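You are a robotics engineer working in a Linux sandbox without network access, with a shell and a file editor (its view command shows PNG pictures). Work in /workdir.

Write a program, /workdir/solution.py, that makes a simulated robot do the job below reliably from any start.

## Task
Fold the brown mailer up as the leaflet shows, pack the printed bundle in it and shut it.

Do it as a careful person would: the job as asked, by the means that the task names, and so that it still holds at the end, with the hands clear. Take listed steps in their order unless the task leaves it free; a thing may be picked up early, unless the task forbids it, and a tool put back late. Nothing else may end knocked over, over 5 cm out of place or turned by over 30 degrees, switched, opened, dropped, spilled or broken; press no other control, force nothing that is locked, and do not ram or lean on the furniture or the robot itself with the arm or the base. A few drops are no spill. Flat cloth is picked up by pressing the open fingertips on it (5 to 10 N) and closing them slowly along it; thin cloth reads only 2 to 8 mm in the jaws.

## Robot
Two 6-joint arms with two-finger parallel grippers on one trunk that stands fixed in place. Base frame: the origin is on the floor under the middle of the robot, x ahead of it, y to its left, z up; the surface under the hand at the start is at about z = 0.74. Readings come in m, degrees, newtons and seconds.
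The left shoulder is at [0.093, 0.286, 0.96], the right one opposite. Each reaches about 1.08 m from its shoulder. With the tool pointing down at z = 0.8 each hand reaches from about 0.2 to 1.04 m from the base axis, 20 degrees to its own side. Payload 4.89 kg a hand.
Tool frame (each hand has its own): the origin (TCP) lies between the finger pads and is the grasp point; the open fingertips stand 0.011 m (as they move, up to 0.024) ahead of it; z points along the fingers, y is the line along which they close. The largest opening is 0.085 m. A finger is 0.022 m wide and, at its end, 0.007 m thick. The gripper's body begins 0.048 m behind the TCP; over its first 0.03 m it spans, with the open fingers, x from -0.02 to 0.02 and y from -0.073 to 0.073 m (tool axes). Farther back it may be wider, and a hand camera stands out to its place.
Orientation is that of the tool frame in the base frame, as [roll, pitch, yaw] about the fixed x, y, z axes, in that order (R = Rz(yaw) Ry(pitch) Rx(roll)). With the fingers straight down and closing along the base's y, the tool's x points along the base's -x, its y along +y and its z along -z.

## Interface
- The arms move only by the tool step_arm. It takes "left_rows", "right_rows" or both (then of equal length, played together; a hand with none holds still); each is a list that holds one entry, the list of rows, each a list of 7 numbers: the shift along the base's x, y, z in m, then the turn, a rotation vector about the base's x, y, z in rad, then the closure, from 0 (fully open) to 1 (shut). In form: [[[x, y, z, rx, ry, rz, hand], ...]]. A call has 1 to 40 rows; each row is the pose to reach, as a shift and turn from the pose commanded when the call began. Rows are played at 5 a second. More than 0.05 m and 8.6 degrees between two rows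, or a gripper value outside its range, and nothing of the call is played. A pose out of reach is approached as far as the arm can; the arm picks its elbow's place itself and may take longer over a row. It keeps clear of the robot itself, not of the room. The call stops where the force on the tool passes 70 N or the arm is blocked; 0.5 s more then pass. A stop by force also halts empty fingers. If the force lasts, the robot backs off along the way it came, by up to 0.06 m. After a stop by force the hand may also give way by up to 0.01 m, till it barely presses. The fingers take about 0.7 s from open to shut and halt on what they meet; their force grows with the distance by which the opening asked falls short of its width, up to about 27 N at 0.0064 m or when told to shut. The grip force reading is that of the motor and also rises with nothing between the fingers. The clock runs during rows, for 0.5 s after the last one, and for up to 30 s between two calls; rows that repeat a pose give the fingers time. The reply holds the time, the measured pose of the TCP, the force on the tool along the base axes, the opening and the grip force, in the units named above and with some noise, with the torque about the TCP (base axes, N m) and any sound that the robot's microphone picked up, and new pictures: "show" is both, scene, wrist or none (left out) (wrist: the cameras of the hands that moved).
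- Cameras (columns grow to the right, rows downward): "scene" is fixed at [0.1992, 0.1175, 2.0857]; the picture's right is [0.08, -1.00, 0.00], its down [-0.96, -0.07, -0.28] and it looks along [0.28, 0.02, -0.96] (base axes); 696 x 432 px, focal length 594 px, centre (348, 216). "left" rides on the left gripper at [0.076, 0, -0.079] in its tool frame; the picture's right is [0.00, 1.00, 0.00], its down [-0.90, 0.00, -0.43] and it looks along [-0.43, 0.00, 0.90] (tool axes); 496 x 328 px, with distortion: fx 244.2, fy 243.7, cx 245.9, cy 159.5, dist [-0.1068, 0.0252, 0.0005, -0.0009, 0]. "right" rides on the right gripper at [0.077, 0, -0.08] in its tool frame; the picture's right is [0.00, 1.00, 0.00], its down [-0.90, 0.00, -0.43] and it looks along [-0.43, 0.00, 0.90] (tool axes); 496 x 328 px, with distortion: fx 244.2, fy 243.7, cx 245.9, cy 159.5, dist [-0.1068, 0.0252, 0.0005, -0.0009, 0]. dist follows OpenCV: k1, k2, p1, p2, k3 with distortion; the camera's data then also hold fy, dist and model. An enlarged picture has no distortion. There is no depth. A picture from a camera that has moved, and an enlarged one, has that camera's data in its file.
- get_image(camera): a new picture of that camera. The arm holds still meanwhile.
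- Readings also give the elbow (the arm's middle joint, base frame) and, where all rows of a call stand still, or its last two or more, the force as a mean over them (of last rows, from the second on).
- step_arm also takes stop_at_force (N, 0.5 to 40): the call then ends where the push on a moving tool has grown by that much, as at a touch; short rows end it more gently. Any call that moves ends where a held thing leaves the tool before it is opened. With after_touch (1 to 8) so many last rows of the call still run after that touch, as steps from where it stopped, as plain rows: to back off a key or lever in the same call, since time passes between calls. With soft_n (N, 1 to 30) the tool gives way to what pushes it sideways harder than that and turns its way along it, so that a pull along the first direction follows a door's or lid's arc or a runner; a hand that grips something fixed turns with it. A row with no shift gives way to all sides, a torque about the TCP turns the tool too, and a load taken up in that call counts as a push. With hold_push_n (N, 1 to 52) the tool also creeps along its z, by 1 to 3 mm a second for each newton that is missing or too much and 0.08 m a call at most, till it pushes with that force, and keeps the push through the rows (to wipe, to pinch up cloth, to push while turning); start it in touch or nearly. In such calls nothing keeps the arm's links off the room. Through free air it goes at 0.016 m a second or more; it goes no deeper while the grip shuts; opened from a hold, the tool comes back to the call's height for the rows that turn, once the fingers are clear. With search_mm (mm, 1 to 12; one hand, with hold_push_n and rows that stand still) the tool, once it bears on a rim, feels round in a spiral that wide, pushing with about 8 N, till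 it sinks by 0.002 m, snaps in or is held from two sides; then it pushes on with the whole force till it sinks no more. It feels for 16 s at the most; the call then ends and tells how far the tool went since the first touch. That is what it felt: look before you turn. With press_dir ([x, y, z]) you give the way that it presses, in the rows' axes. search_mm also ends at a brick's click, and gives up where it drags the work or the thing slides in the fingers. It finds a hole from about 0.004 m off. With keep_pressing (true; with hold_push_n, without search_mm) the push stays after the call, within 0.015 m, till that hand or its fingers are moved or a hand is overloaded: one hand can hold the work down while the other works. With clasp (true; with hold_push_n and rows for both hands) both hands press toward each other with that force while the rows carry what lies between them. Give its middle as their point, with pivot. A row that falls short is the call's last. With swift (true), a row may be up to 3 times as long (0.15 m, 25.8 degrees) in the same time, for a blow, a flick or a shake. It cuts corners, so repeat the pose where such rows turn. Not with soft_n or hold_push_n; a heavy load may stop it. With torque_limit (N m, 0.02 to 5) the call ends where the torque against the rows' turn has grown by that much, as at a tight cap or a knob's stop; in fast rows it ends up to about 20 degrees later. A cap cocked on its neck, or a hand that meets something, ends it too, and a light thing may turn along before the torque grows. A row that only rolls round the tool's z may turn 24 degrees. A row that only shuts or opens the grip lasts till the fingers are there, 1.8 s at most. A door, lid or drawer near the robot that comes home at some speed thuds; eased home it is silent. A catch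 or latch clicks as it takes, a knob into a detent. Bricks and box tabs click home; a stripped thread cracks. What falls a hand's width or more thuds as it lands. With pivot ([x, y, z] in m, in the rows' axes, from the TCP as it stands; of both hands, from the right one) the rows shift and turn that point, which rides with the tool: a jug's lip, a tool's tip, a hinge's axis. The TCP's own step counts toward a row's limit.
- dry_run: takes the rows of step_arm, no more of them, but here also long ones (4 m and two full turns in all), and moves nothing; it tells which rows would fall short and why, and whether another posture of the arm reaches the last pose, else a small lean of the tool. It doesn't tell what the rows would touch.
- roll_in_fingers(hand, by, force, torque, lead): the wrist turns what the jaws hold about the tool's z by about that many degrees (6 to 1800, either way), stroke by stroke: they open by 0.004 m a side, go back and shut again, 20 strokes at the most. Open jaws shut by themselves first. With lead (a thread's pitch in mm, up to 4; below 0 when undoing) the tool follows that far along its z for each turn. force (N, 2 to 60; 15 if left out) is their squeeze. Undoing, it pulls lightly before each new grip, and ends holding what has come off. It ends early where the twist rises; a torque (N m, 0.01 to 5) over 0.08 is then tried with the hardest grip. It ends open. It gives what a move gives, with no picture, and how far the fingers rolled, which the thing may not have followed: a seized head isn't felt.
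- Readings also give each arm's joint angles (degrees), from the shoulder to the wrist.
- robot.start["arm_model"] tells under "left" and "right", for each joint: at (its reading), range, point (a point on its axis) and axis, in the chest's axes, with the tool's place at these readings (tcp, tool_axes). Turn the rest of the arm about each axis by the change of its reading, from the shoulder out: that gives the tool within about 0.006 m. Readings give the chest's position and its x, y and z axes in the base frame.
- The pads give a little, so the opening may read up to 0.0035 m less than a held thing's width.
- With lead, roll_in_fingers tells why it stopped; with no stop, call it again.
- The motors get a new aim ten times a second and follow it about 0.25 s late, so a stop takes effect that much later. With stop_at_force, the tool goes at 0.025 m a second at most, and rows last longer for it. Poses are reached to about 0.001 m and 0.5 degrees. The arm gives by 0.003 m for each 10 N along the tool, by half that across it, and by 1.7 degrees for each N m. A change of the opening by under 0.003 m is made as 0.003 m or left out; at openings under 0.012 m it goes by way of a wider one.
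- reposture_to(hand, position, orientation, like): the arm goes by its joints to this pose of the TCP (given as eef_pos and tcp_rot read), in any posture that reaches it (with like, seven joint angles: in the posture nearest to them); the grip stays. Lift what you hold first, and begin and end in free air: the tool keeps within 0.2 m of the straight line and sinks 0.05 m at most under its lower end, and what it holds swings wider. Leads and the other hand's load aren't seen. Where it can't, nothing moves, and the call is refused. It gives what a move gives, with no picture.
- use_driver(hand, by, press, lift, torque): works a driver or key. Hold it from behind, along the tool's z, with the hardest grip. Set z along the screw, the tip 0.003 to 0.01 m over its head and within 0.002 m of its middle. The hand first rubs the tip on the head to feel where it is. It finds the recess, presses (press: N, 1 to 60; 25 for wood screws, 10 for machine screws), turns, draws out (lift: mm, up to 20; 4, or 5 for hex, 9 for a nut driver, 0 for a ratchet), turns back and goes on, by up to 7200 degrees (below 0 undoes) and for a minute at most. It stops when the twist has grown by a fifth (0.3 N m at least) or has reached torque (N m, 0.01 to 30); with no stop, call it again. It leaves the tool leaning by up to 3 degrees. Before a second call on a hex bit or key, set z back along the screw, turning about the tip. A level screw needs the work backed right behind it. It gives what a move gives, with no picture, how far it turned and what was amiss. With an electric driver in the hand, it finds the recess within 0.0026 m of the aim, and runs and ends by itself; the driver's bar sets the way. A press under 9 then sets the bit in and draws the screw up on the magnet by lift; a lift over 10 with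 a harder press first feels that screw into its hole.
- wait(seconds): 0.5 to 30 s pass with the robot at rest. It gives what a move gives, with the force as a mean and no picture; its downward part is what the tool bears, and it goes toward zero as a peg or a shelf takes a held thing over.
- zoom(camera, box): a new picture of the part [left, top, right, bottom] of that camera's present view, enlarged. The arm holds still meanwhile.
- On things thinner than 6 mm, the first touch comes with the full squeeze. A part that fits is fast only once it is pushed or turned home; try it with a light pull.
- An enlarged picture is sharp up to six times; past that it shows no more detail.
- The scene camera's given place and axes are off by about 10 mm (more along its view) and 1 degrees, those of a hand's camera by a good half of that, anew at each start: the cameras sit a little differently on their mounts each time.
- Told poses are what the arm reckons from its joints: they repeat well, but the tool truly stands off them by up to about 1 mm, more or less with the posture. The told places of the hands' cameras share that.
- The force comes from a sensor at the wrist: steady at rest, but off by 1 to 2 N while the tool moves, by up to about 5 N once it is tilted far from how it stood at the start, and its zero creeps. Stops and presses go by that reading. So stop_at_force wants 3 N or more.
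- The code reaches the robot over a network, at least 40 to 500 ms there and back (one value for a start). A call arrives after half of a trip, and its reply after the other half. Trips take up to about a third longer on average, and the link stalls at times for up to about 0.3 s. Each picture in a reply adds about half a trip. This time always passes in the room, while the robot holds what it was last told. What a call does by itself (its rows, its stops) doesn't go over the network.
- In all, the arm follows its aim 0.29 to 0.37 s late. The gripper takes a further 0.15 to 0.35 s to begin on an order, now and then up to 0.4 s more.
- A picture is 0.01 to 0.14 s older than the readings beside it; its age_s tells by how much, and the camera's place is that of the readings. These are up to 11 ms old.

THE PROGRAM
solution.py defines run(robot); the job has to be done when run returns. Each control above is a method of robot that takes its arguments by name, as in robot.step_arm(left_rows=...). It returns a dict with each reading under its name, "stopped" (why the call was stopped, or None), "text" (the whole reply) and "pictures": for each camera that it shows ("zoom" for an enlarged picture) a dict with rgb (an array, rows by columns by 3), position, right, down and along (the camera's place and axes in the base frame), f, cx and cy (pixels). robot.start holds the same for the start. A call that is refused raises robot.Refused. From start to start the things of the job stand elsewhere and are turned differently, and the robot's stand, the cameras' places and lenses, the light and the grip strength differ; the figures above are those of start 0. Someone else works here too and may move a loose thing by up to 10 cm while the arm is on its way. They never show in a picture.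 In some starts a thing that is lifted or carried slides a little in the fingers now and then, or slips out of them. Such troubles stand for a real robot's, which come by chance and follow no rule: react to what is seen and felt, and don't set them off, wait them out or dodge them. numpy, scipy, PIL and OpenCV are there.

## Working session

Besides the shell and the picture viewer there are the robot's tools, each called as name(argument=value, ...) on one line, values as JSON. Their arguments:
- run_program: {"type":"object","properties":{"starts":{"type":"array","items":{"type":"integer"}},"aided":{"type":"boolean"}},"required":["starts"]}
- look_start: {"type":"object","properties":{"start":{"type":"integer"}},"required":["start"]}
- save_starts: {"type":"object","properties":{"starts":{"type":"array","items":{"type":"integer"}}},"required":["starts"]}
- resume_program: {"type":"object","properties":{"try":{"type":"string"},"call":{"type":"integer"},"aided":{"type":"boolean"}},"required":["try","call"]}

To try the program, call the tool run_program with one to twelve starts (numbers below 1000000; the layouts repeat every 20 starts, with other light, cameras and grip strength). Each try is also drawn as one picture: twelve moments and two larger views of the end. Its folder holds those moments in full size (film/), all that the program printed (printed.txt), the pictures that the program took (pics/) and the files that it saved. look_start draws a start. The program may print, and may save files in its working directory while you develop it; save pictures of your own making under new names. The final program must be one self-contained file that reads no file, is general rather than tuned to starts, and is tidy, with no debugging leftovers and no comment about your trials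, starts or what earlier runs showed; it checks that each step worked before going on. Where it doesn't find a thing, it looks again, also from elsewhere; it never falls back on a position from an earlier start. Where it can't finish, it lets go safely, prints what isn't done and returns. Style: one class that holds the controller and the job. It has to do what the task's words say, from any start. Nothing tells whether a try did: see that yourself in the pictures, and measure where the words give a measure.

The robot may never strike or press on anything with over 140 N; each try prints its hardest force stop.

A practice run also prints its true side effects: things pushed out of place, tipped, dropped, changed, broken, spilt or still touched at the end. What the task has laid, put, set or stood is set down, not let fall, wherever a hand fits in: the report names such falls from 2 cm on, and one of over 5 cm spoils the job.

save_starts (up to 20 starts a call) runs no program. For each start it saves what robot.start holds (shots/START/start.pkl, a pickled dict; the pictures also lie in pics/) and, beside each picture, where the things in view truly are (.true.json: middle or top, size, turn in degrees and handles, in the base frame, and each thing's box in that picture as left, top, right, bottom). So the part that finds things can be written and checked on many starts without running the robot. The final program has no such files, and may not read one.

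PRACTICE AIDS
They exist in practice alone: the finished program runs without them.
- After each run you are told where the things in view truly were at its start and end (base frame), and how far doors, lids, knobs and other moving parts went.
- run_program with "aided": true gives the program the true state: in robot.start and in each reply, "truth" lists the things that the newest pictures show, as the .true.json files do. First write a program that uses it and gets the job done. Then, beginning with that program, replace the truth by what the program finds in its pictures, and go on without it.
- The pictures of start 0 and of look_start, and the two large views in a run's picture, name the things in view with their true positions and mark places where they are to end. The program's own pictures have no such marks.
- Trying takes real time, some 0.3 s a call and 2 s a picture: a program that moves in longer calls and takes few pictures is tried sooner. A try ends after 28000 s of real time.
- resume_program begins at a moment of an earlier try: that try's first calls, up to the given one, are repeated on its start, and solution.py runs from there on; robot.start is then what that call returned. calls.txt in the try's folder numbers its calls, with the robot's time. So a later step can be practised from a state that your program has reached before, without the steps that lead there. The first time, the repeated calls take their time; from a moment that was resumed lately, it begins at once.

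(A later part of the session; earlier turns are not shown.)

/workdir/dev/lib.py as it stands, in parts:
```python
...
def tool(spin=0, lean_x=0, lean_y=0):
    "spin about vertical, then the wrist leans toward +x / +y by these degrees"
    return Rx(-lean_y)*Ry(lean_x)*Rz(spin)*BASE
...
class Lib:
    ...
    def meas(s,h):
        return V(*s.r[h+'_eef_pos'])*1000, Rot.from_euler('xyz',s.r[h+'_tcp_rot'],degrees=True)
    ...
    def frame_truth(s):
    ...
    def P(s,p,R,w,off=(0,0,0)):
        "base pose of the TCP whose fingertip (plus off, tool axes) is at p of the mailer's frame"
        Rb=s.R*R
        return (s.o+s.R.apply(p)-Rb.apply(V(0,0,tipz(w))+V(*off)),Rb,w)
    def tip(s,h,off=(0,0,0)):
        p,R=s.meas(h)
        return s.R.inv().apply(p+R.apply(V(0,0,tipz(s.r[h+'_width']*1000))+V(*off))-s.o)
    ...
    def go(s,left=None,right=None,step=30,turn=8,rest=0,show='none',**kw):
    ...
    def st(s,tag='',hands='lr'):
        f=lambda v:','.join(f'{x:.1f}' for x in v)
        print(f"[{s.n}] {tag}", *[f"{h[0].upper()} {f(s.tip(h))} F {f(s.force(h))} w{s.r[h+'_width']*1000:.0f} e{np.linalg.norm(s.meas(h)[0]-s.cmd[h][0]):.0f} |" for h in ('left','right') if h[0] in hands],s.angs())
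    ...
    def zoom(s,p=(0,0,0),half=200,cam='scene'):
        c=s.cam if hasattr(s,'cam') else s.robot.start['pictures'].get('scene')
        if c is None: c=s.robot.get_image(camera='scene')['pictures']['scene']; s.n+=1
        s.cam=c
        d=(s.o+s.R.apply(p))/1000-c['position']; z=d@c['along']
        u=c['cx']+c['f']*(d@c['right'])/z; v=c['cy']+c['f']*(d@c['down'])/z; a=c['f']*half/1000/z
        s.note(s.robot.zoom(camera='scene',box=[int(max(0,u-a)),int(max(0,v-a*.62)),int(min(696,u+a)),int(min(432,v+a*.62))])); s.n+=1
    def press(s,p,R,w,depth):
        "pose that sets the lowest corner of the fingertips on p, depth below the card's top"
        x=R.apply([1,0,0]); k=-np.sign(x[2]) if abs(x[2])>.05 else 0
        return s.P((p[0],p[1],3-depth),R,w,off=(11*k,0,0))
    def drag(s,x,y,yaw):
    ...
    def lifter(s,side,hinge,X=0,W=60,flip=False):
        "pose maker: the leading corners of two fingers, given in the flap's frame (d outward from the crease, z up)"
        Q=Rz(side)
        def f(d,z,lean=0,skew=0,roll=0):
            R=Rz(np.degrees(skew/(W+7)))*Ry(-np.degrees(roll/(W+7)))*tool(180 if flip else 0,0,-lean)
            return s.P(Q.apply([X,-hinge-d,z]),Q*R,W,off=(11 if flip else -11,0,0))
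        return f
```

run_program(starts=[4], aided=true)

```text
start 4: the program ran to its end; ended at 24 s after 17 calls; force stops 0; side effects: pk box is still touched; pk box front is still touched; picture: runs/015_start4/film.png
truly, at the start (base frame, m): brown mailer middle [0.452, 0.171, 0.741], turned -97.0 degrees; printed bundle middle [0.529, -0.143, 0.766], turned -156.0 degrees; brown mailer inside top [0.456, 0.17, 0.743], turned -97.0 degrees; bundle board middle [0.529, -0.143, 0.743], turned 114.0 degrees; brown mailer right lid wing middle [0.589, 0.017, 0.741], turned to 0.0 degrees (shut 90.0, open 0.0); brown mailer right back ear middle [0.51, 0.016, 0.741], turned to 0.0 degrees (shut 90.0, open 0.0); brown mailer right inner wall middle [0.425, -0.04, 0.741], turned to 0.0 degrees (shut 90.0, open 0.0); brown mailer right wall top middle [0.429, -0.012, 0.741], turned to 0.0 degrees (shut 90.0, open 0.0); brown mailer right outer wall middle [0.433, 0.018, 0.741], turned to -0.0 degrees (shut 90.0, open 0.0); brown mailer left back ear middle [0.547, 0.306, 0.741], turned to 0.0 degrees (shut 90.0, open 0.0); brown mailer left lid wing middle [0.623, 0.285, 0.741], turned to 0.0 degrees (shut 90.0, open 0.0); brown mailer left outer wall middle [0.472, 0.324, 0.741], turned to -0.0 degrees (shut 90.0, open 0.0); brown mailer left wall top middle [0.476, 0.353, 0.741], turned to 0.0 degrees (shut 90.0, open 0.0); brown mailer left inner wall middle [0.479, 0.382, 0.741], turned to 0.0 degrees (shut 90.0, open 0.0); brown mailer right front ear middle [0.358, 0.036, 0.741], turned to -0.0 degrees (shut 90.0, open 0.0); mailer leaflet middle [0.826, 0.299, 0.873], turned -84.0 degrees
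truly, at the end (base frame, m): brown mailer middle [0.415, 0.216, 0.741], turned -91.0 degrees; printed bundle middle [0.529, -0.143, 0.766], turned -156.0 degrees; brown mailer inside top [0.419, 0.216, 0.743], turned -91.0 degrees; brown mailer front wall middle [0.347, 0.217, 0.762], turned to 50.9 degrees (shut 90.0, open 0.0); brown mailer back wall middle [0.494, 0.215, 0.741], turned to -0.0 degrees (shut 90.0, open 0.0); brown mailer left front ear middle [0.35, 0.363, 0.761], turned to 0.0 degrees (shut 90.0, open 0.0); brown mailer right front ear middle [0.346, 0.07, 0.761], turned to 0.0 degrees (shut 90.0, open 0.0); brown mailer lid middle [0.57, 0.214, 0.742], turned to 0.0 degrees (shut 90.0, open 0.0); brown mailer left outer wall middle [0.417, 0.37, 0.742], turned to 0.0 degrees (shut 90.0, open 0.0); brown mailer right outer wall middle [0.413, 0.062, 0.742], turned to 0.1 degrees (shut 90.0, open 0.0); brown mailer left back ear middle [0.494, 0.361, 0.742], turned to 0.0 degrees (shut 90.0, open 0.0); brown mailer right back ear middle [0.49, 0.068, 0.742], turned to 0.1 degrees (shut 90.0, open 0.0); brown mailer left wall top middle [0.418, 0.399, 0.742], turned to 0.1 degrees (shut 90.0, open 0.0); brown mailer right wall top middle [0.413, 0.032, 0.742], turned to 0.1 degrees (shut 90.0, open 0.0); brown mailer left lid wing middle [0.572, 0.349, 0.742], turned to 0.0 degrees (shut 90.0, open 0.0); brown mailer right lid wing middle [0.569, 0.079, 0.742], turned to 0.0 degrees (shut 90.0, open 0.0)
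truly, parts that move: brown mailer right lid wing turns from 90 (shut) to 0 (open) degrees: 0 at the start, 0 to 0 on the way, 0 at the end; brown mailer right back ear turns from 90 (shut) to 0 (open) degrees: 0 at the start, 0 to 0.1 on the way, 0.1 at the end; brown mailer right inner wall turns from 90 (shut) to 0 (open) degrees: 0 at the start, 0 to 0 on the way, -0 at the end; brown mailer right wall top turns from 90 (shut) to 0 (open) degrees: 0 at the start, 0 to 0.1 on the way, 0.1 at the end; brown mailer right outer wall turns from 90 (shut) to 0 (open) degrees: -0 at the start, -0 to 0.1 on the way, 0.1 at the end; brown mailer left back ear turns from 90 (shut) to 0 (open) degrees: 0 at the start, 0 to 0 on the way, 0 at the end; brown mailer left lid wing turns from 90 (shut) to 0 (open) degrees: 0 at the start, 0 to 0 on the way, 0 at the end; brown mailer left outer wall turns from 90 (shut) to 0 (open) degrees: -0 at the start, -0 to 0.1 on the way, 0 at the end
frame [452. 171. 740.] -97.24
[3] down L -150.0,19.9,3.0 F -0.3,-0.0,8.1 w0 e2 | R 150.3,19.8,3.4 F 2.3,-1.1,6.1 w0 e2 | box 0,0,1 y-97 t0 
[4] dragged L -149.5,21.0,3.3 F 0.8,3.6,7.0 w0 e3 | R 150.4,21.4,3.4 F 3.8,1.8,5.8 w0 e3 | box 4,8,2 y-91 t0 
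frame [408.2 215.7 740. ] -90.89
[8] down L -0.3,-4.1,8.7 F -1.8,-4.6,21.2 w0 e6 | R 0.7,-123.3,1.1 F 0.1,-0.3,-0.2 w60 e1 | box -0,-0,1 y-91 t0 
[9] A in L -0.3,-4.2,8.7 F -1.7,1.4,20.0 w0 e7 | R 1.0,-118.2,1.2 F 1.1,-9.7,1.2 w60 e4 | box -0,-0,1 y-91 t0 
[10] A up R 1.0,-117.2,3.6 F 0.2,-8.2,-1.2 w60 e3 | box -0,1,1 y-91 t0 FW=6
[11] B in R -1.2,-117.3,3.8 F 0.0,-7.7,0.9 w60 e3 | box -0,1,1 y-91 t0 FW=6
[12] both R -0.4,-114.5,0.9 F -1.1,-8.4,-2.4 w60 e3 | box -0,1,1 y-91 t0 FW=6
[13]  R -0.3,-112.1,3.0 F 0.0,-8.5,-3.8 w60 e4 | box -0,2,1 y-91 t0 FW=10
[14]  R -0.1,-109.0,7.6 F 0.0,-8.1,-4.8 w60 e4 | box -0,3,2 y-91 t0 FW=16
[15]  R 0.1,-105.2,13.9 F 0.4,-9.9,-2.4 w60 e4 | box -0,4,1 y-91 t0 FW=24
[16]  R 0.2,-98.0,21.6 F 1.3,-10.6,-0.9 w60 e4 | box -0,7,1 y-91 t0 FW=34
[17]  R -0.7,-86.8,29.3 F 0.6,-10.1,2.9 w60 e4 | box -0,7,1 y-91 t0 FW=51
```

```bash
cd /workdir
cat > dev/st.py <<'E'
def cs(a): a=np.radians(a); return np.cos(a),np.sin(a)
class Job(Lib):
    def hold(s,h,p,R,newtons,w=0):
        s.go(**{h:s.press(p,R,w,-8)}); s.go(**{h:s.press(p,R,w,newtons/3)},step=4)
    def pry(s,h,f,E,push,lift,holder=None):
        "walk two fingertips under the edge at E; returns the edge's distance and the table's height"
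        s.go(**{h:f(E+9,5,0,6)},step=15)
        r=s.go(**{h:f(E+9,-2,0,6)},step=1.2,stop_at_force=3); z=s.tip(h)[2]
        z0=max(z,-1.5)+.2
        s.go(**{h:f(E+9,z0+.3,0,6)})
        p0=s.meas(h)[0]
        r=s.go(**{h:f(E-5,z0+.3,0,6)},step=1.2,stop_at_force=3)
        a,b=f(E+9,z0,0,6)[0],f(E+8,z0,0,6)[0]
        E=E+9-(s.meas(h)[0]-a)@(b-a)-3; s.st(f'edge {E:.1f} z {z:.1f}',h[0])
        i=push/3
        s.go(**{h:f(E+3-i,z0,0,6)},**(holder or {}))
        s.go(**{h:f(E+3-i,z0+lift/2,0,6,lift)},rest=1); s.st('A up')
        s.go(**{h:[f(E-i+.8,z0+lift/2,0,0,lift),f(E+3-i,z0+lift/2,0,-6,lift),f(E+3-i,z0+1,0,-6,0),f(E-i,z0+1.5)]}); s.st('both',h[0])
        return E,z0
    def front(s,top=125):
        L=tool(0,0,35); f=s.lifter(0,51.3)
        s.go(left=s.press((0,5),L,0,-15),right=f(62,60,0,6))
        s.hold('left',(0,5),L,28)
        E,z0=s.pry('right',f,53.1,10,6,dict(left=s.press((0,-1.5),L,0,28/3)))
        def edge(a,h,l,i=4): c,n=cs(a); lc,ls=cs(l); return f((E-i)*c-h*ls,z0+(E-i)*n-h*lc,l)
        def face(a,l,r=41): c,n=cs(a); return f(r*c+1.5*n,1.5+r*n-1.5*c,l)
        s.go(right=[edge(*k) for k in ((14,6,8),(22,6,15),(32,8,15),(45,10,15),(60,12,15))],step=6); s.st('60')
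        s.go(right=[face(a,10) for a in np.linspace(75,top,6)],left=s.press((0,1),L,0,28/3),step=6,rest=1); s.st('top')
        s.go(right=[face(a,10) for a in np.linspace(top,70,5)]+[f(30,80)],left=s.press((0,3),L,0,7),step=10); s.st('off','')
        s.go(left=s.press((0,5),L,0,-80))
    def back(s,top=125):
        H=tool(-90,50); X=70; f=s.lifter(180,51.3,-X,flip=True)
        s.go(right=[s.P((170,-60,110),tool(-45,25),0),s.press((165,0),H,0,-70)],left=f(208,80,0,6))
        s.hold('right',(165,0),H,28)
        E,z0=s.pry('left',f,199.2,5,8)
        def edge(a,h,l,i=3): c,n=cs(a); lc,ls=cs(l); return f((E-i)*c-h*ls,z0+(E-i)*n-h*lc,l)
        def face(a,l,r=180): c,n=cs(a); return f(r*c+1.5*n,1.5+r*n-1.5*c,l)
        for k in ((6,8,12,3),(12,8,20,4),(20,9,20,6),(28,10,20,8),(40,12,20,8),(55,16,15,8)):
            s.go(left=edge(*k),step=10); s.st(str(k[0]),'l')
        s.go(left=[face(a,5) for a in np.linspace(70,top,8)],step=15,rest=1); s.st('top')
        s.go(left=[face(a,5) for a in np.linspace(top,75,6)]+[f(50,230)],step=20); s.st('off','')
        s.go(right=s.press((165,0),H,0,-70))
E
cat > dev/mk.sh <<'E'
#!/bin/bash
cat /workdir/dev/lib.py /workdir/dev/st.py /workdir/dev/$1 > /workdir/solution.py
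E
cat > dev/e3.py <<'E'
def run(robot):
    s=Job(robot); s.frame_truth()
    s.drag(390,220,-90)
    s.front(); s.frame_truth()
    s.back(); s.frame_truth(); s.st('end','')
    s.zoom((0,0,60))
E
dev/mk.sh e3.py
```

```text
(no output)
```

run_program(starts=[4], aided=true)

```text
start 4: the program ran to its end; ended at 72 s after 39 calls; force stops 0; side effects: none; picture: runs/016_start4/film.png
truly, at the start (base frame, m): brown mailer middle [0.452, 0.171, 0.741], turned -97.0 degrees; printed bundle middle [0.529, -0.143, 0.766], turned -156.0 degrees; brown mailer inside top [0.456, 0.17, 0.743], turned -97.0 degrees; bundle board middle [0.529, -0.143, 0.743], turned 114.0 degrees; brown mailer right lid wing middle [0.589, 0.017, 0.741], turned to 0.0 degrees (shut 90.0, open 0.0); brown mailer right back ear middle [0.51, 0.016, 0.741], turned to 0.0 degrees (shut 90.0, open 0.0); brown mailer right inner wall middle [0.425, -0.04, 0.741], turned to 0.0 degrees (shut 90.0, open 0.0); brown mailer right wall top middle [0.429, -0.012, 0.741], turned to 0.0 degrees (shut 90.0, open 0.0); brown mailer right outer wall middle [0.433, 0.018, 0.741], turned to -0.0 degrees (shut 90.0, open 0.0); brown mailer left back ear middle [0.547, 0.306, 0.741], turned to 0.0 degrees (shut 90.0, open 0.0); brown mailer left lid wing middle [0.623, 0.285, 0.741], turned to 0.0 degrees (shut 90.0, open 0.0); brown mailer left outer wall middle [0.472, 0.324, 0.741], turned to -0.0 degrees (shut 90.0, open 0.0); brown mailer left wall top middle [0.476, 0.353, 0.741], turned to 0.0 degrees (shut 90.0, open 0.0); brown mailer left inner wall middle [0.479, 0.382, 0.741], turned to 0.0 degrees (shut 90.0, open 0.0); brown mailer right front ear middle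 [0.358, 0.036, 0.741], turned to -0.0 degrees (shut 90.0, open 0.0); mailer leaflet middle [0.826, 0.299, 0.873], turned -84.0 degrees
truly, at the end (base frame, m): brown mailer middle [0.406, 0.215, 0.742], turned -91.0 degrees; printed bundle middle [0.529, -0.143, 0.766], turned -156.0 degrees; brown mailer inside top [0.41, 0.215, 0.743], turned -91.0 degrees; brown mailer right wall top middle [0.403, 0.032, 0.742], turned to 0.4 degrees (shut 90.0, open 0.0); brown mailer right outer wall middle [0.404, 0.061, 0.742], turned to -0.0 degrees (shut 90.0, open 0.0); brown mailer right inner wall middle [0.403, 0.003, 0.742], turned to -0.0 degrees (shut 90.0, open 0.0); brown mailer right front ear middle [0.327, 0.07, 0.742], turned to 0.0 degrees (shut 90.0, open 0.0); brown mailer right back ear middle [0.481, 0.068, 0.742], turned to 0.0 degrees (shut 90.0, open 0.0); brown mailer right lid wing middle [0.559, 0.078, 0.742], turned to 0.0 degrees (shut 90.0, open 0.0); brown mailer front wall middle [0.328, 0.216, 0.742], turned to 0.0 degrees (shut 90.0, open 0.0); brown mailer back wall middle [0.484, 0.214, 0.742], turned to -0.0 degrees (shut 90.0, open 0.0); bundle board middle [0.529, -0.143, 0.743], turned 114.0 degrees; brown mailer lid middle [0.56, 0.213, 0.742], turned to 0.0 degrees (shut 90.0, open 0.0); brown mailer tuck flap middle [0.633, 0.213, 0.741], turned to 0.0 degrees (shut 90.0, open 0.0); brown mailer left lid wing middle [0.563, 0.349, 0.742], turned to 0.0 degrees (shut 90.0, open 0.0); brown mailer left back ear middle [0.484, 0.361, 0.742], turned to 0.0 degrees (shut 90.0, open 0.0)
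truly, parts that move: brown mailer right lid wing turns from 90 (shut) to 0 (open) degrees: 0 at the start, 0 to 0 on the way, 0 at the end; brown mailer right back ear turns from 90 (shut) to 0 (open) degrees: 0 at the start, 0 to 0 on the way, 0 at the end; brown mailer right inner wall turns from 90 (shut) to 0 (open) degrees: 0 at the start, 0 to 0 on the way, -0 at the end; brown mailer right wall top turns from 90 (shut) to 0 (open) degrees: 0 at the start, 0 to 0.4 on the way, 0.4 at the end; brown mailer right outer wall turns from 90 (shut) to 0 (open) degrees: -0 at the start, -0 to -0 on the way, -0 at the end; brown mailer left back ear turns from 90 (shut) to 0 (open) degrees: 0 at the start, 0 to 0 on the way, 0 at the end; brown mailer left lid wing turns from 90 (shut) to 0 (open) degrees: 0 at the start, 0 to 0 on the way, 0 at the end; brown mailer left outer wall turns from 90 (shut) to 0 (open) degrees: -0 at the start, -0 to -0 on the way, -0 at the end
frame [452. 171. 740.] -97.24
[3] down L -150.3,20.0,3.1 F -0.4,-0.1,9.1 w0 e2 | R 150.1,20.2,3.5 F 2.3,-0.8,5.7 w0 e2 | box 0,0,1 y-97 t0 
[4] dragged L -149.8,21.4,3.5 F 1.9,4.0,9.3 w0 e3 | R 150.3,21.1,3.5 F 2.5,2.5,5.9 w0 e3 | box 5,10,1 y-91 t0 
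frame [399.7 215.7 740. ] -91.1
  stopped: stopped in row 6 (right hand): the force on the tool changed by as much as was asked; the commanded pose now lies on the row's line, as far along as the tool got
  stopped: stopped in row 8 (right hand): the force on the tool changed by as much as was asked; the commanded pose now lies on the row's line, as far along as the tool got
[12] edge 52.3 z 0.8 R 0.8,-117.7,0.9 F -0.4,-0.2,0.0 w60 e0 | box -0,1,2 y-91 t0 
[14] A up L 0.6,-10.2,9.5 F -0.7,0.1,1.0 w0 e9 | R 0.8,-114.6,4.4 F -0.1,-0.6,-0.8 w60 e1 | box -0,4,2 y-91 t0 
[15] both R -0.8,-111.9,2.9 F 0.1,-0.2,-0.3 w60 e1 | box -0,4,2 y-91 t0 
[16] 60 L 0.3,-10.3,9.5 F -0.8,-0.2,1.0 w0 e9 | R -0.2,-82.9,28.9 F 0.3,0.5,0.1 w60 e0 | box 1,5,2 y-91 t0 
[17] top L -0.0,-6.4,9.4 F -0.6,6.9,1.4 w0 e9 | R -1.4,-41.5,38.1 F 1.0,-7.5,6.8 w60 e5 | box 1,6,1 y-91 t0 
[18] off box 1,6,1 y-91 t0 
frame [405.6 215.4 740. ] -90.66
[26] edge 191.8 z 6.9 L 68.5,256.9,16.5 F 0.4,-0.1,1.0 w60 e9 | box -1,0,1 y-91 t0 
[28] A up L 69.0,255.8,20.6 F 0.4,-1.0,-0.3 w60 e10 | R 157.9,-0.4,10.9 F 2.2,-1.9,26.8 w0 e9 | box -1,0,1 y-91 t0 
[29] both L 70.0,253.0,18.2 F 0.3,0.4,0.5 w60 e10 | box -1,0,1 y-91 t0 
[30] 6 L 69.7,248.8,25.8 F 0.4,0.5,0.2 w60 e9 | box -1,0,1 y-91 t0 
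[31] 12 L 70.0,242.8,43.9 F -0.6,0.6,0.7 w60 e9 | box -1,0,1 y-91 t0 
[32] 20 L 70.2,233.3,68.0 F 0.2,0.1,-0.1 w60 e10 | box -1,0,1 y-91 t0 
[33] 28 L 70.8,220.8,89.4 F 0.1,0.3,0.6 w60 e9 | box -1,0,1 y-91 t0 
[34] 40 L 70.1,198.4,119.2 F -0.3,0.7,0.7 w60 e9 | box -1,0,1 y-91 t0 
[35] 55 L 70.0,163.5,148.3 F -0.2,0.5,0.6 w60 e9 | box -1,0,1 y-91 t0 
[36] top L 70.5,-39.8,157.6 F 0.4,-0.4,0.5 w60 e9 | R 157.9,-0.3,10.8 F 2.7,-1.2,26.3 w0 e9 | box -1,0,1 y-91 t0 
[37] off box -1,0,1 y-91 t0 
frame [405.6 215.3 740. ] -90.69
[38] end box 0,0,2 y-91 t0
```

```bash
cd /workdir; python3 - <<'E'
s=open('dev/st.py').read()
a=s.index("        s.go(**{h:f(E+9,5,0,6)},step=15)"); b=s.index("        i=push/3")
s=s[:a]+'''        s.go(**{h:f(E+9,5,0,6)},step=15)
        s.go(**{h:f(E+9,-1.5,0,6)},step=3); z=s.tip(h)[2]
        z0=z+.1
        s.go(**{h:[f(E+9,z0+.6,0,6),f(E+6,z0,0,6),f(E+3-push/3,z0,0,6)]},step=3)
        a,b=f(E+9,z0,0,6)[0],f(E+8,z0,0,6)[0]
        E=E+9-(s.meas(h)[0]-a)@(b-a)-3; s.st(f'edge {E:.1f} z {z:.1f}',h[0])
'''+s[b:]
open('dev/st.py','w').write(s)
E
dev/mk.sh e3.py
```

```text
(no output)
```

run_program(starts=[4], aided=true)

```text
start 4: the program ran to its end; ended at 68 s after 37 calls; force stops 0; side effects: none; picture: runs/017_start4/film.png
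truly, at the start (base frame, m): brown mailer middle [0.452, 0.171, 0.741], turned -97.0 degrees; printed bundle middle [0.529, -0.143, 0.766], turned -156.0 degrees; brown mailer inside top [0.456, 0.17, 0.743], turned -97.0 degrees; bundle board middle [0.529, -0.143, 0.743], turned 114.0 degrees; brown mailer right lid wing middle [0.589, 0.017, 0.741], turned to 0.0 degrees (shut 90.0, open 0.0); brown mailer right back ear middle [0.51, 0.016, 0.741], turned to 0.0 degrees (shut 90.0, open 0.0); brown mailer right inner wall middle [0.425, -0.04, 0.741], turned to 0.0 degrees (shut 90.0, open 0.0); brown mailer right wall top middle [0.429, -0.012, 0.741], turned to 0.0 degrees (shut 90.0, open 0.0); brown mailer right outer wall middle [0.433, 0.018, 0.741], turned to -0.0 degrees (shut 90.0, open 0.0); brown mailer left back ear middle [0.547, 0.306, 0.741], turned to 0.0 degrees (shut 90.0, open 0.0); brown mailer left lid wing middle [0.623, 0.285, 0.741], turned to 0.0 degrees (shut 90.0, open 0.0); brown mailer left outer wall middle [0.472, 0.324, 0.741], turned to -0.0 degrees (shut 90.0, open 0.0); brown mailer left wall top middle [0.476, 0.353, 0.741], turned to 0.0 degrees (shut 90.0, open 0.0); brown mailer left inner wall middle [0.479, 0.382, 0.741], turned to 0.0 degrees (shut 90.0, open 0.0); brown mailer right front ear middle [0.358, 0.036, 0.741], turned to -0.0 degrees (shut 90.0, open 0.0); mailer leaflet middle [0.826, 0.299, 0.873], turned -84.0 degrees
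truly, at the end (base frame, m): brown mailer middle [0.395, 0.215, 0.742], turned -89.0 degrees; printed bundle middle [0.529, -0.143, 0.766], turned -156.0 degrees; brown mailer inside top [0.399, 0.215, 0.743], turned -89.0 degrees; brown mailer right wall top middle [0.397, 0.031, 0.742], turned to 0.4 degrees (shut 90.0, open 0.0); brown mailer right outer wall middle [0.397, 0.061, 0.741], turned to -0.0 degrees (shut 90.0, open 0.0); brown mailer right front ear middle [0.333, 0.068, 0.763], turned to 0.0 degrees (shut 90.0, open 0.0); brown mailer right inner wall middle [0.398, 0.002, 0.742], turned to -0.0 degrees (shut 90.0, open 0.0); brown mailer right back ear middle [0.473, 0.07, 0.742], turned to 0.0 degrees (shut 90.0, open 0.0); brown mailer right lid wing middle [0.549, 0.082, 0.758], turned to 0.0 degrees (shut 90.0, open 0.0); brown mailer front wall middle [0.33, 0.214, 0.764], turned to 60.3 degrees (shut 90.0, open 0.0); brown mailer back wall middle [0.473, 0.216, 0.741], turned to -0.0 degrees (shut 90.0, open 0.0); brown mailer tuck flap middle [0.615, 0.218, 0.782], turned to 0.4 degrees (shut 90.0, open 0.0); brown mailer lid middle [0.547, 0.217, 0.758], turned to 19.2 degrees (shut 90.0, open 0.0); bundle board middle [0.529, -0.143, 0.743], turned 114.0 degrees; brown mailer left lid wing middle [0.546, 0.352, 0.758], turned to 0.0 degrees (shut 90.0, open 0.0); brown mailer left back ear middle [0.47, 0.362, 0.742], turned to 0.0 degrees (shut 90.0, open 0.0)
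truly, parts that move: brown mailer right lid wing turns from 90 (shut) to 0 (open) degrees: 0 at the start, 0 to 0 on the way, 0 at the end; brown mailer right back ear turns from 90 (shut) to 0 (open) degrees: 0 at the start, 0 to 0 on the way, 0 at the end; brown mailer right inner wall turns from 90 (shut) to 0 (open) degrees: 0 at the start, 0 to 0 on the way, -0 at the end; brown mailer right wall top turns from 90 (shut) to 0 (open) degrees: 0 at the start, 0 to 0.4 on the way, 0.4 at the end; brown mailer right outer wall turns from 90 (shut) to 0 (open) degrees: -0 at the start, -0 to 0.1 on the way, -0 at the end; brown mailer left back ear turns from 90 (shut) to 0 (open) degrees: 0 at the start, 0 to 0 on the way, 0 at the end; brown mailer left lid wing turns from 90 (shut) to 0 (open) degrees: 0 at the start, 0 to 0 on the way, 0 at the end; brown mailer left outer wall turns from 90 (shut) to 0 (open) degrees: -0 at the start, -0 to -0 on the way, 0 at the end
frame [452. 171. 740.] -97.24
[3] down L -150.3,19.9,3.2 F -0.4,-0.2,9.0 w0 e2 | R 150.0,19.8,3.5 F 1.4,-0.0,4.6 w0 e2 | box 0,0,1 y-97 t0 
[4] dragged L -150.0,21.4,3.1 F 0.9,3.6,8.6 w0 e3 | R 150.4,21.0,3.2 F 3.6,1.8,4.8 w0 e2 | box 4,10,2 y-91 t0 
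frame [399.4 215.7 740. ] -91.1
[11] edge 52.5 z 0.6 R 0.9,-117.8,1.4 F -0.1,-6.3,0.1 w60 e3 | box -0,1,1 y-91 t0 
[13] A up L -0.3,-4.1,8.5 F -2.7,9.7,24.6 w0 e11 | R 1.1,-117.0,3.4 F 1.6,-7.8,-0.2 w60 e3 | box -0,1,1 y-91 t0 FW=5
[14] both R -0.2,-114.7,1.6 F -1.8,-9.2,-2.2 w60 e3 | box -0,1,1 y-91 t0 FW=6
[15] 60 L -0.1,-4.1,8.5 F -2.3,10.2,24.7 w0 e11 | R -0.2,-85.8,29.2 F 0.1,-7.9,2.7 w60 e3 | box -0,1,1 y-91 t0 FW=59
[16] top L -0.1,-3.7,8.6 F 1.3,7.6,27.7 w0 e10 | R -0.3,-43.5,36.7 F 0.8,-12.9,5.0 w60 e5 | box -0,1,1 y-91 t0 FW=118
[17] off box -0,1,1 y-91 t0 FW=60
frame [400.4 215.6 740. ] -91.04
[24] edge 199.0 z 0.4 L 68.7,264.4,1.7 F -1.0,5.8,0.6 w60 e2 | box -0,-0,1 y-91 t0 FW=60
[26] A up L 68.0,263.9,5.2 F -0.5,2.9,-1.1 w60 e2 | R 158.2,-0.5,10.9 F 2.5,-2.7,26.4 w0 e9 | box -0,-0,2 y-91 t0 FW=60 BW=2 L=1
[27] both L 70.6,261.1,3.1 F 0.9,2.8,0.5 w60 e2 | box -0,-0,1 y-91 t0 FW=60 L=1
[28] 6 L 68.5,258.4,12.4 F -4.6,8.6,0.4 w61 e4 | box -0,-2,2 y-90 t0 FW=60 BW=2 L=2
[29] 12 L 67.7,254.1,31.8 F -4.7,10.6,1.7 w61 e5 | box -0,-4,2 y-90 t0 FW=60 BW=5 L=6 TF=2
[30] 20 L 67.0,245.7,57.2 F -6.1,14.8,3.3 w61 e7 | box 1,-5,2 y-90 t0 FW=60 BW=7 L=13 TF=5
[31] 28 L 67.0,232.1,80.8 F -7.3,13.2,6.7 w62 e7 | box 1,-5,2 y-89 t0 FW=60 BW=5 L=26 TF=8
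[32] 40 L 68.8,205.7,110.5 F -3.8,7.0,4.8 w61 e3 | box 1,-5,2 y-89 t0 FW=60 BW=3 L=43 TF=8
[33] 55 L 70.1,166.7,138.8 F 0.1,0.6,0.4 w60 e1 | box 1,-5,1 y-89 t0 FW=60 L=19
[34] top L 69.9,-40.1,149.4 F -0.1,-0.2,0.9 w60 e1 | R 158.6,-1.3,11.0 F 4.1,-4.4,26.8 w0 e9 | box 1,-5,1 y-89 t0 FW=60 L=19
[35] off box 1,-5,1 y-89 t0 FW=60 L=19
frame [395.3 215.  740. ] -89.14
[36] end box 0,-0,2 y-89 t0 FW=60 L=19
```

```bash
cd /workdir; ls dev runs; cat dev/lib.py
```

```text
dev:
a.png
e1.py
e2.py
e3.py
geom.py
lib.py
m0.png
m1.png
m2.png
m3.png
mk.sh
mont.py
pics.py
st.py
t.py
vis.py

runs:
002_start0
003_start4
004_start4
005_start4
006_start4
007_start4
008_start4
009_start4
010_start4
011_start4
012_start4
013_start4
014_start4
015_start4
016_start4
017_start4
import numpy as np, cv2, json, time
from scipy.spatial.transform import Rotation as Rot, Slerp
np.set_printoptions(precision=1, suppress=True, linewidth=160)
V = lambda *a: np.array(a, float)
def unit(v): v=np.asarray(v,float); return v/np.linalg.norm(v)
def Rz(a): return Rot.from_euler('z',a,degrees=True)
def Rx(a): return Rot.from_euler('x',a,degrees=True)
def Ry(a): return Rot.from_euler('y',a,degrees=True)
DOWN = Rot.from_euler('xyz',[180,0,180],degrees=True)
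# tool in the mailer's frame: fingers down, closing along x, camera toward -y (the front)
BASE = Rz(90)*DOWN
def tool(spin=0, lean_x=0, lean_y=0):
    "spin about vertical, then the wrist leans toward +x / +y by these degrees"
    return Rx(-lean_y)*Ry(lean_x)*Rz(spin)*BASE
def tipz(w):
    s=(w/2-5.0)/57.0
    return 24.0-57.0*(1-np.sqrt(1-s*s))
class Lib:
    def __init__(s, robot):
        s.robot=robot; s.r=robot.start; s.cmd={}; s.n=0
        for h in ('left','right'): s.sync(h); 
        s.o=V(0,0,740); s.R=Rz(-90); s.truth={}; s.note(s.r)
    def note(s,r):
        s.r=r
        t=r.get('truth')
        if t:
            if isinstance(t,dict): t=t['things']
            s.last={x['name'].replace('brown mailer ',''):x for x in t}
            s.truth.update(s.last)
        return r
    def meas(s,h):
        return V(*s.r[h+'_eef_pos'])*1000, Rot.from_euler('xyz',s.r[h+'_tcp_rot'],degrees=True)
    def sync(s,h):
        p,R=s.meas(h); w=s.cmd[h][2] if h in s.cmd else (min(85,s.r[h+'_width']*1000) if s.r[h+'_width']>0.002 else 0)
        s.cmd[h]=(p,R,w)
    def frame_truth(s):
        T=s.truth; c=V(*T['brown mailer']['centre'])*1000; yaw=T['brown mailer']['yaw']
        A=[];B=[]
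        for n,q in {'left outer wall':(-127.2,0),'right outer wall':(127.2,0),'brown mailer':(0,0),'back wall':(0,51.3),'front wall':(0,-51.3)}.items():
            if n in s.last: A.append(q); B.append(V(*s.last[n].get('pivot',s.last[n]['centre']))[:2]*1000)
        if len(A)>=3:
            A=np.array(A);B=np.array(B); a=A-A.mean(0); b=B-B.mean(0)
            yaw=np.degrees(np.arctan2((a[:,0]*b[:,1]-a[:,1]*b[:,0]).sum(),(a*b).sum()))
            c[:2]=B.mean(0)-Rz(yaw).apply([*A.mean(0),0])[:2]
        s.o=V(c[0],c[1],740); s.R=Rz(yaw)
        print('frame',s.o,round(yaw,2))
    def P(s,p,R,w,off=(0,0,0)):
        "base pose of the TCP whose fingertip (plus off, tool axes) is at p of the mailer's frame"
        Rb=s.R*R
        return (s.o+s.R.apply(p)-Rb.apply(V(0,0,tipz(w))+V(*off)),Rb,w)
    def tip(s,h,off=(0,0,0)):
        p,R=s.meas(h)
        return s.R.inv().apply(p+R.apply(V(0,0,tipz(s.r[h+'_width']*1000))+V(*off))-s.o)
    def force(s,h): return s.R.inv().apply(s.r[h+'_contact_force'])
    def go(s,left=None,right=None,step=30,turn=8,rest=0,show='none',**kw):
        paths={h:([p] if isinstance(p,tuple) else list(p)) for h,p in (('left',left),('right',right)) if p is not None}
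        n=max(len(p) for p in paths.values())
        for h,p in paths.items(): paths[h]=[s.cmd[h]]+p+[p[-1]]*(n-len(p))
        rows={h:[] for h in paths}
        for i in range(n):
            k=1
            for h,p in paths.items():
                a,b=p[i],p[i+1]
                k=max(k,int(np.ceil(max(np.linalg.norm(b[0]-a[0])/step,np.degrees((b[1]*a[1].inv()).magnitude())/turn)-1e-6)))
            for h,p in paths.items():
                a,b=p[i],p[i+1]; rv=(b[1]*a[1].inv()).as_rotvec()
                for j in range(1,k+1):
                    t=j/k; rows[h].append((a[0]+(b[0]-a[0])*t,Rot.from_rotvec(rv*t)*a[1],a[2]+(b[2]-a[2])*t))
        for h in rows: rows[h]+= [rows[h][-1]]*rest
        N=len(next(iter(rows.values())))
        for i in range(0,N,40):
            args={}
            for h in rows:
                p0,R0,_=s.cmd[h]
                args[h+'_rows']=[[[*map(float,(p-p0)/1000),*map(float,(R*R0.inv()).as_rotvec()),float(np.clip(1-w/85,0,1))] for p,R,w in rows[h][i:i+40]]]
            r=s.note(s.robot.step_arm(show=show if i+40>=N else 'none',**args,**kw)); s.n+=1
            for h in rows: s.cmd[h]=rows[h][i:i+40][-1]
            if r['stopped'] or 'hold_push_n' in kw:
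                for h in rows: s.sync(h)
                if r['stopped']: print('  stopped:',r['stopped']); break
        return r
    def st(s,tag='',hands='lr'):
        f=lambda v:','.join(f'{x:.1f}' for x in v)
        print(f"[{s.n}] {tag}", *[f"{h[0].upper()} {f(s.tip(h))} F {f(s.force(h))} w{s.r[h+'_width']*1000:.0f} e{np.linalg.norm(s.meas(h)[0]-s.cmd[h][0]):.0f} |" for h in ('left','right') if h[0] in hands],s.angs())
    def angs(s):
        m=s.last.get('brown mailer')
        t='' if not m else 'box '+','.join(f'{x:.0f}' for x in s.R.inv().apply(V(*m['centre'])*1000-s.o))+f" y{m['yaw']:.0f} t{m['tilt']} "
        A={''.join(w[0] for w in k.split()).upper():v['now'] for k,v in s.last.items() if 'now' in v}
        return t+' '.join(f'{k}={A[k]:.0f}' for k in 'FW BW L TF LLW RLW LFE LBE RFE RBE LOW LWT LIW ROW RWT RIW'.split() if k in A and abs(A[k])>=.5)
    def ang(s,look=True):
        if look: s.note(s.robot.get_image(camera='scene')); s.n+=1
        m=s.last.get('brown mailer')
        print('     ',m and (s.R.inv().apply(V(*m['centre'])*1000-s.o),m['yaw'],m['tilt']),{''.join(w[0] for w in k.split()).upper():v['now'] for k,v in s.last.items() if 'now' in v})
    def wait(s,t): s.note(s.robot.wait(seconds=t)); s.n+=1
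    def zoom(s,p=(0,0,0),half=200,cam='scene'):
        c=s.cam if hasattr(s,'cam') else s.robot.start['pictures'].get('scene')
        if c is None: c=s.robot.get_image(camera='scene')['pictures']['scene']; s.n+=1
        s.cam=c
        d=(s.o+s.R.apply(p))/1000-c['position']; z=d@c['along']
        u=c['cx']+c['f']*(d@c['right'])/z; v=c['cy']+c['f']*(d@c['down'])/z; a=c['f']*half/1000/z
        s.note(s.robot.zoom(camera='scene',box=[int(max(0,u-a)),int(max(0,v-a*.62)),int(min(696,u+a)),int(min(432,v+a*.62))])); s.n+=1
    def press(s,p,R,w,depth):
        "pose that sets the lowest corner of the fingertips on p, depth below the card's top"
        x=R.apply([1,0,0]); k=-np.sign(x[2]) if abs(x[2])>.05 else 0
        return s.P((p[0],p[1],3-depth),R,w,off=(11*k,0,0))
    def drag(s,x,y,yaw):
        L,R=tool(0,-15),tool(0,15)
        both=lambda d: dict(left=s.press((-150,20),L,0,d),right=s.press((150,20),R,0,d))
        s.go(**both(-70)); s.go(**both(-6)); s.go(**both(2),step=4,rest=1); s.st('down')
        o0,R0=s.o.copy(),s.R; rv=(Rz(yaw)*R0.inv()).as_rotvec(); P={'left':[],'right':[]}
        for t in np.linspace(0,1,6)[1:]:
            s.o=o0+(V(x,y,740)-o0)*t; s.R=Rot.from_rotvec(rv*t)*R0
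            for h,p in both(2).items(): P[h].append(p)
        s.go(**P,step=8,turn=2); s.st('dragged')
        s.go(**both(-60)); s.frame_truth()
    def lifter(s,side,hinge,X=0,W=60,flip=False):
        "pose maker: the leading corners of two fingers, given in the flap's frame (d outward from the crease, z up)"
        Q=Rz(side)
        def f(d,z,lean=0,skew=0,roll=0):
            R=Rz(np.degrees(skew/(W+7)))*Ry(-np.degrees(roll/(W+7)))*tool(180 if flip else 0,0,-lean)
            return s.P(Q.apply([X,-hinge-d,z]),Q*R,W,off=(11 if flip else -11,0,0))
        return f
```

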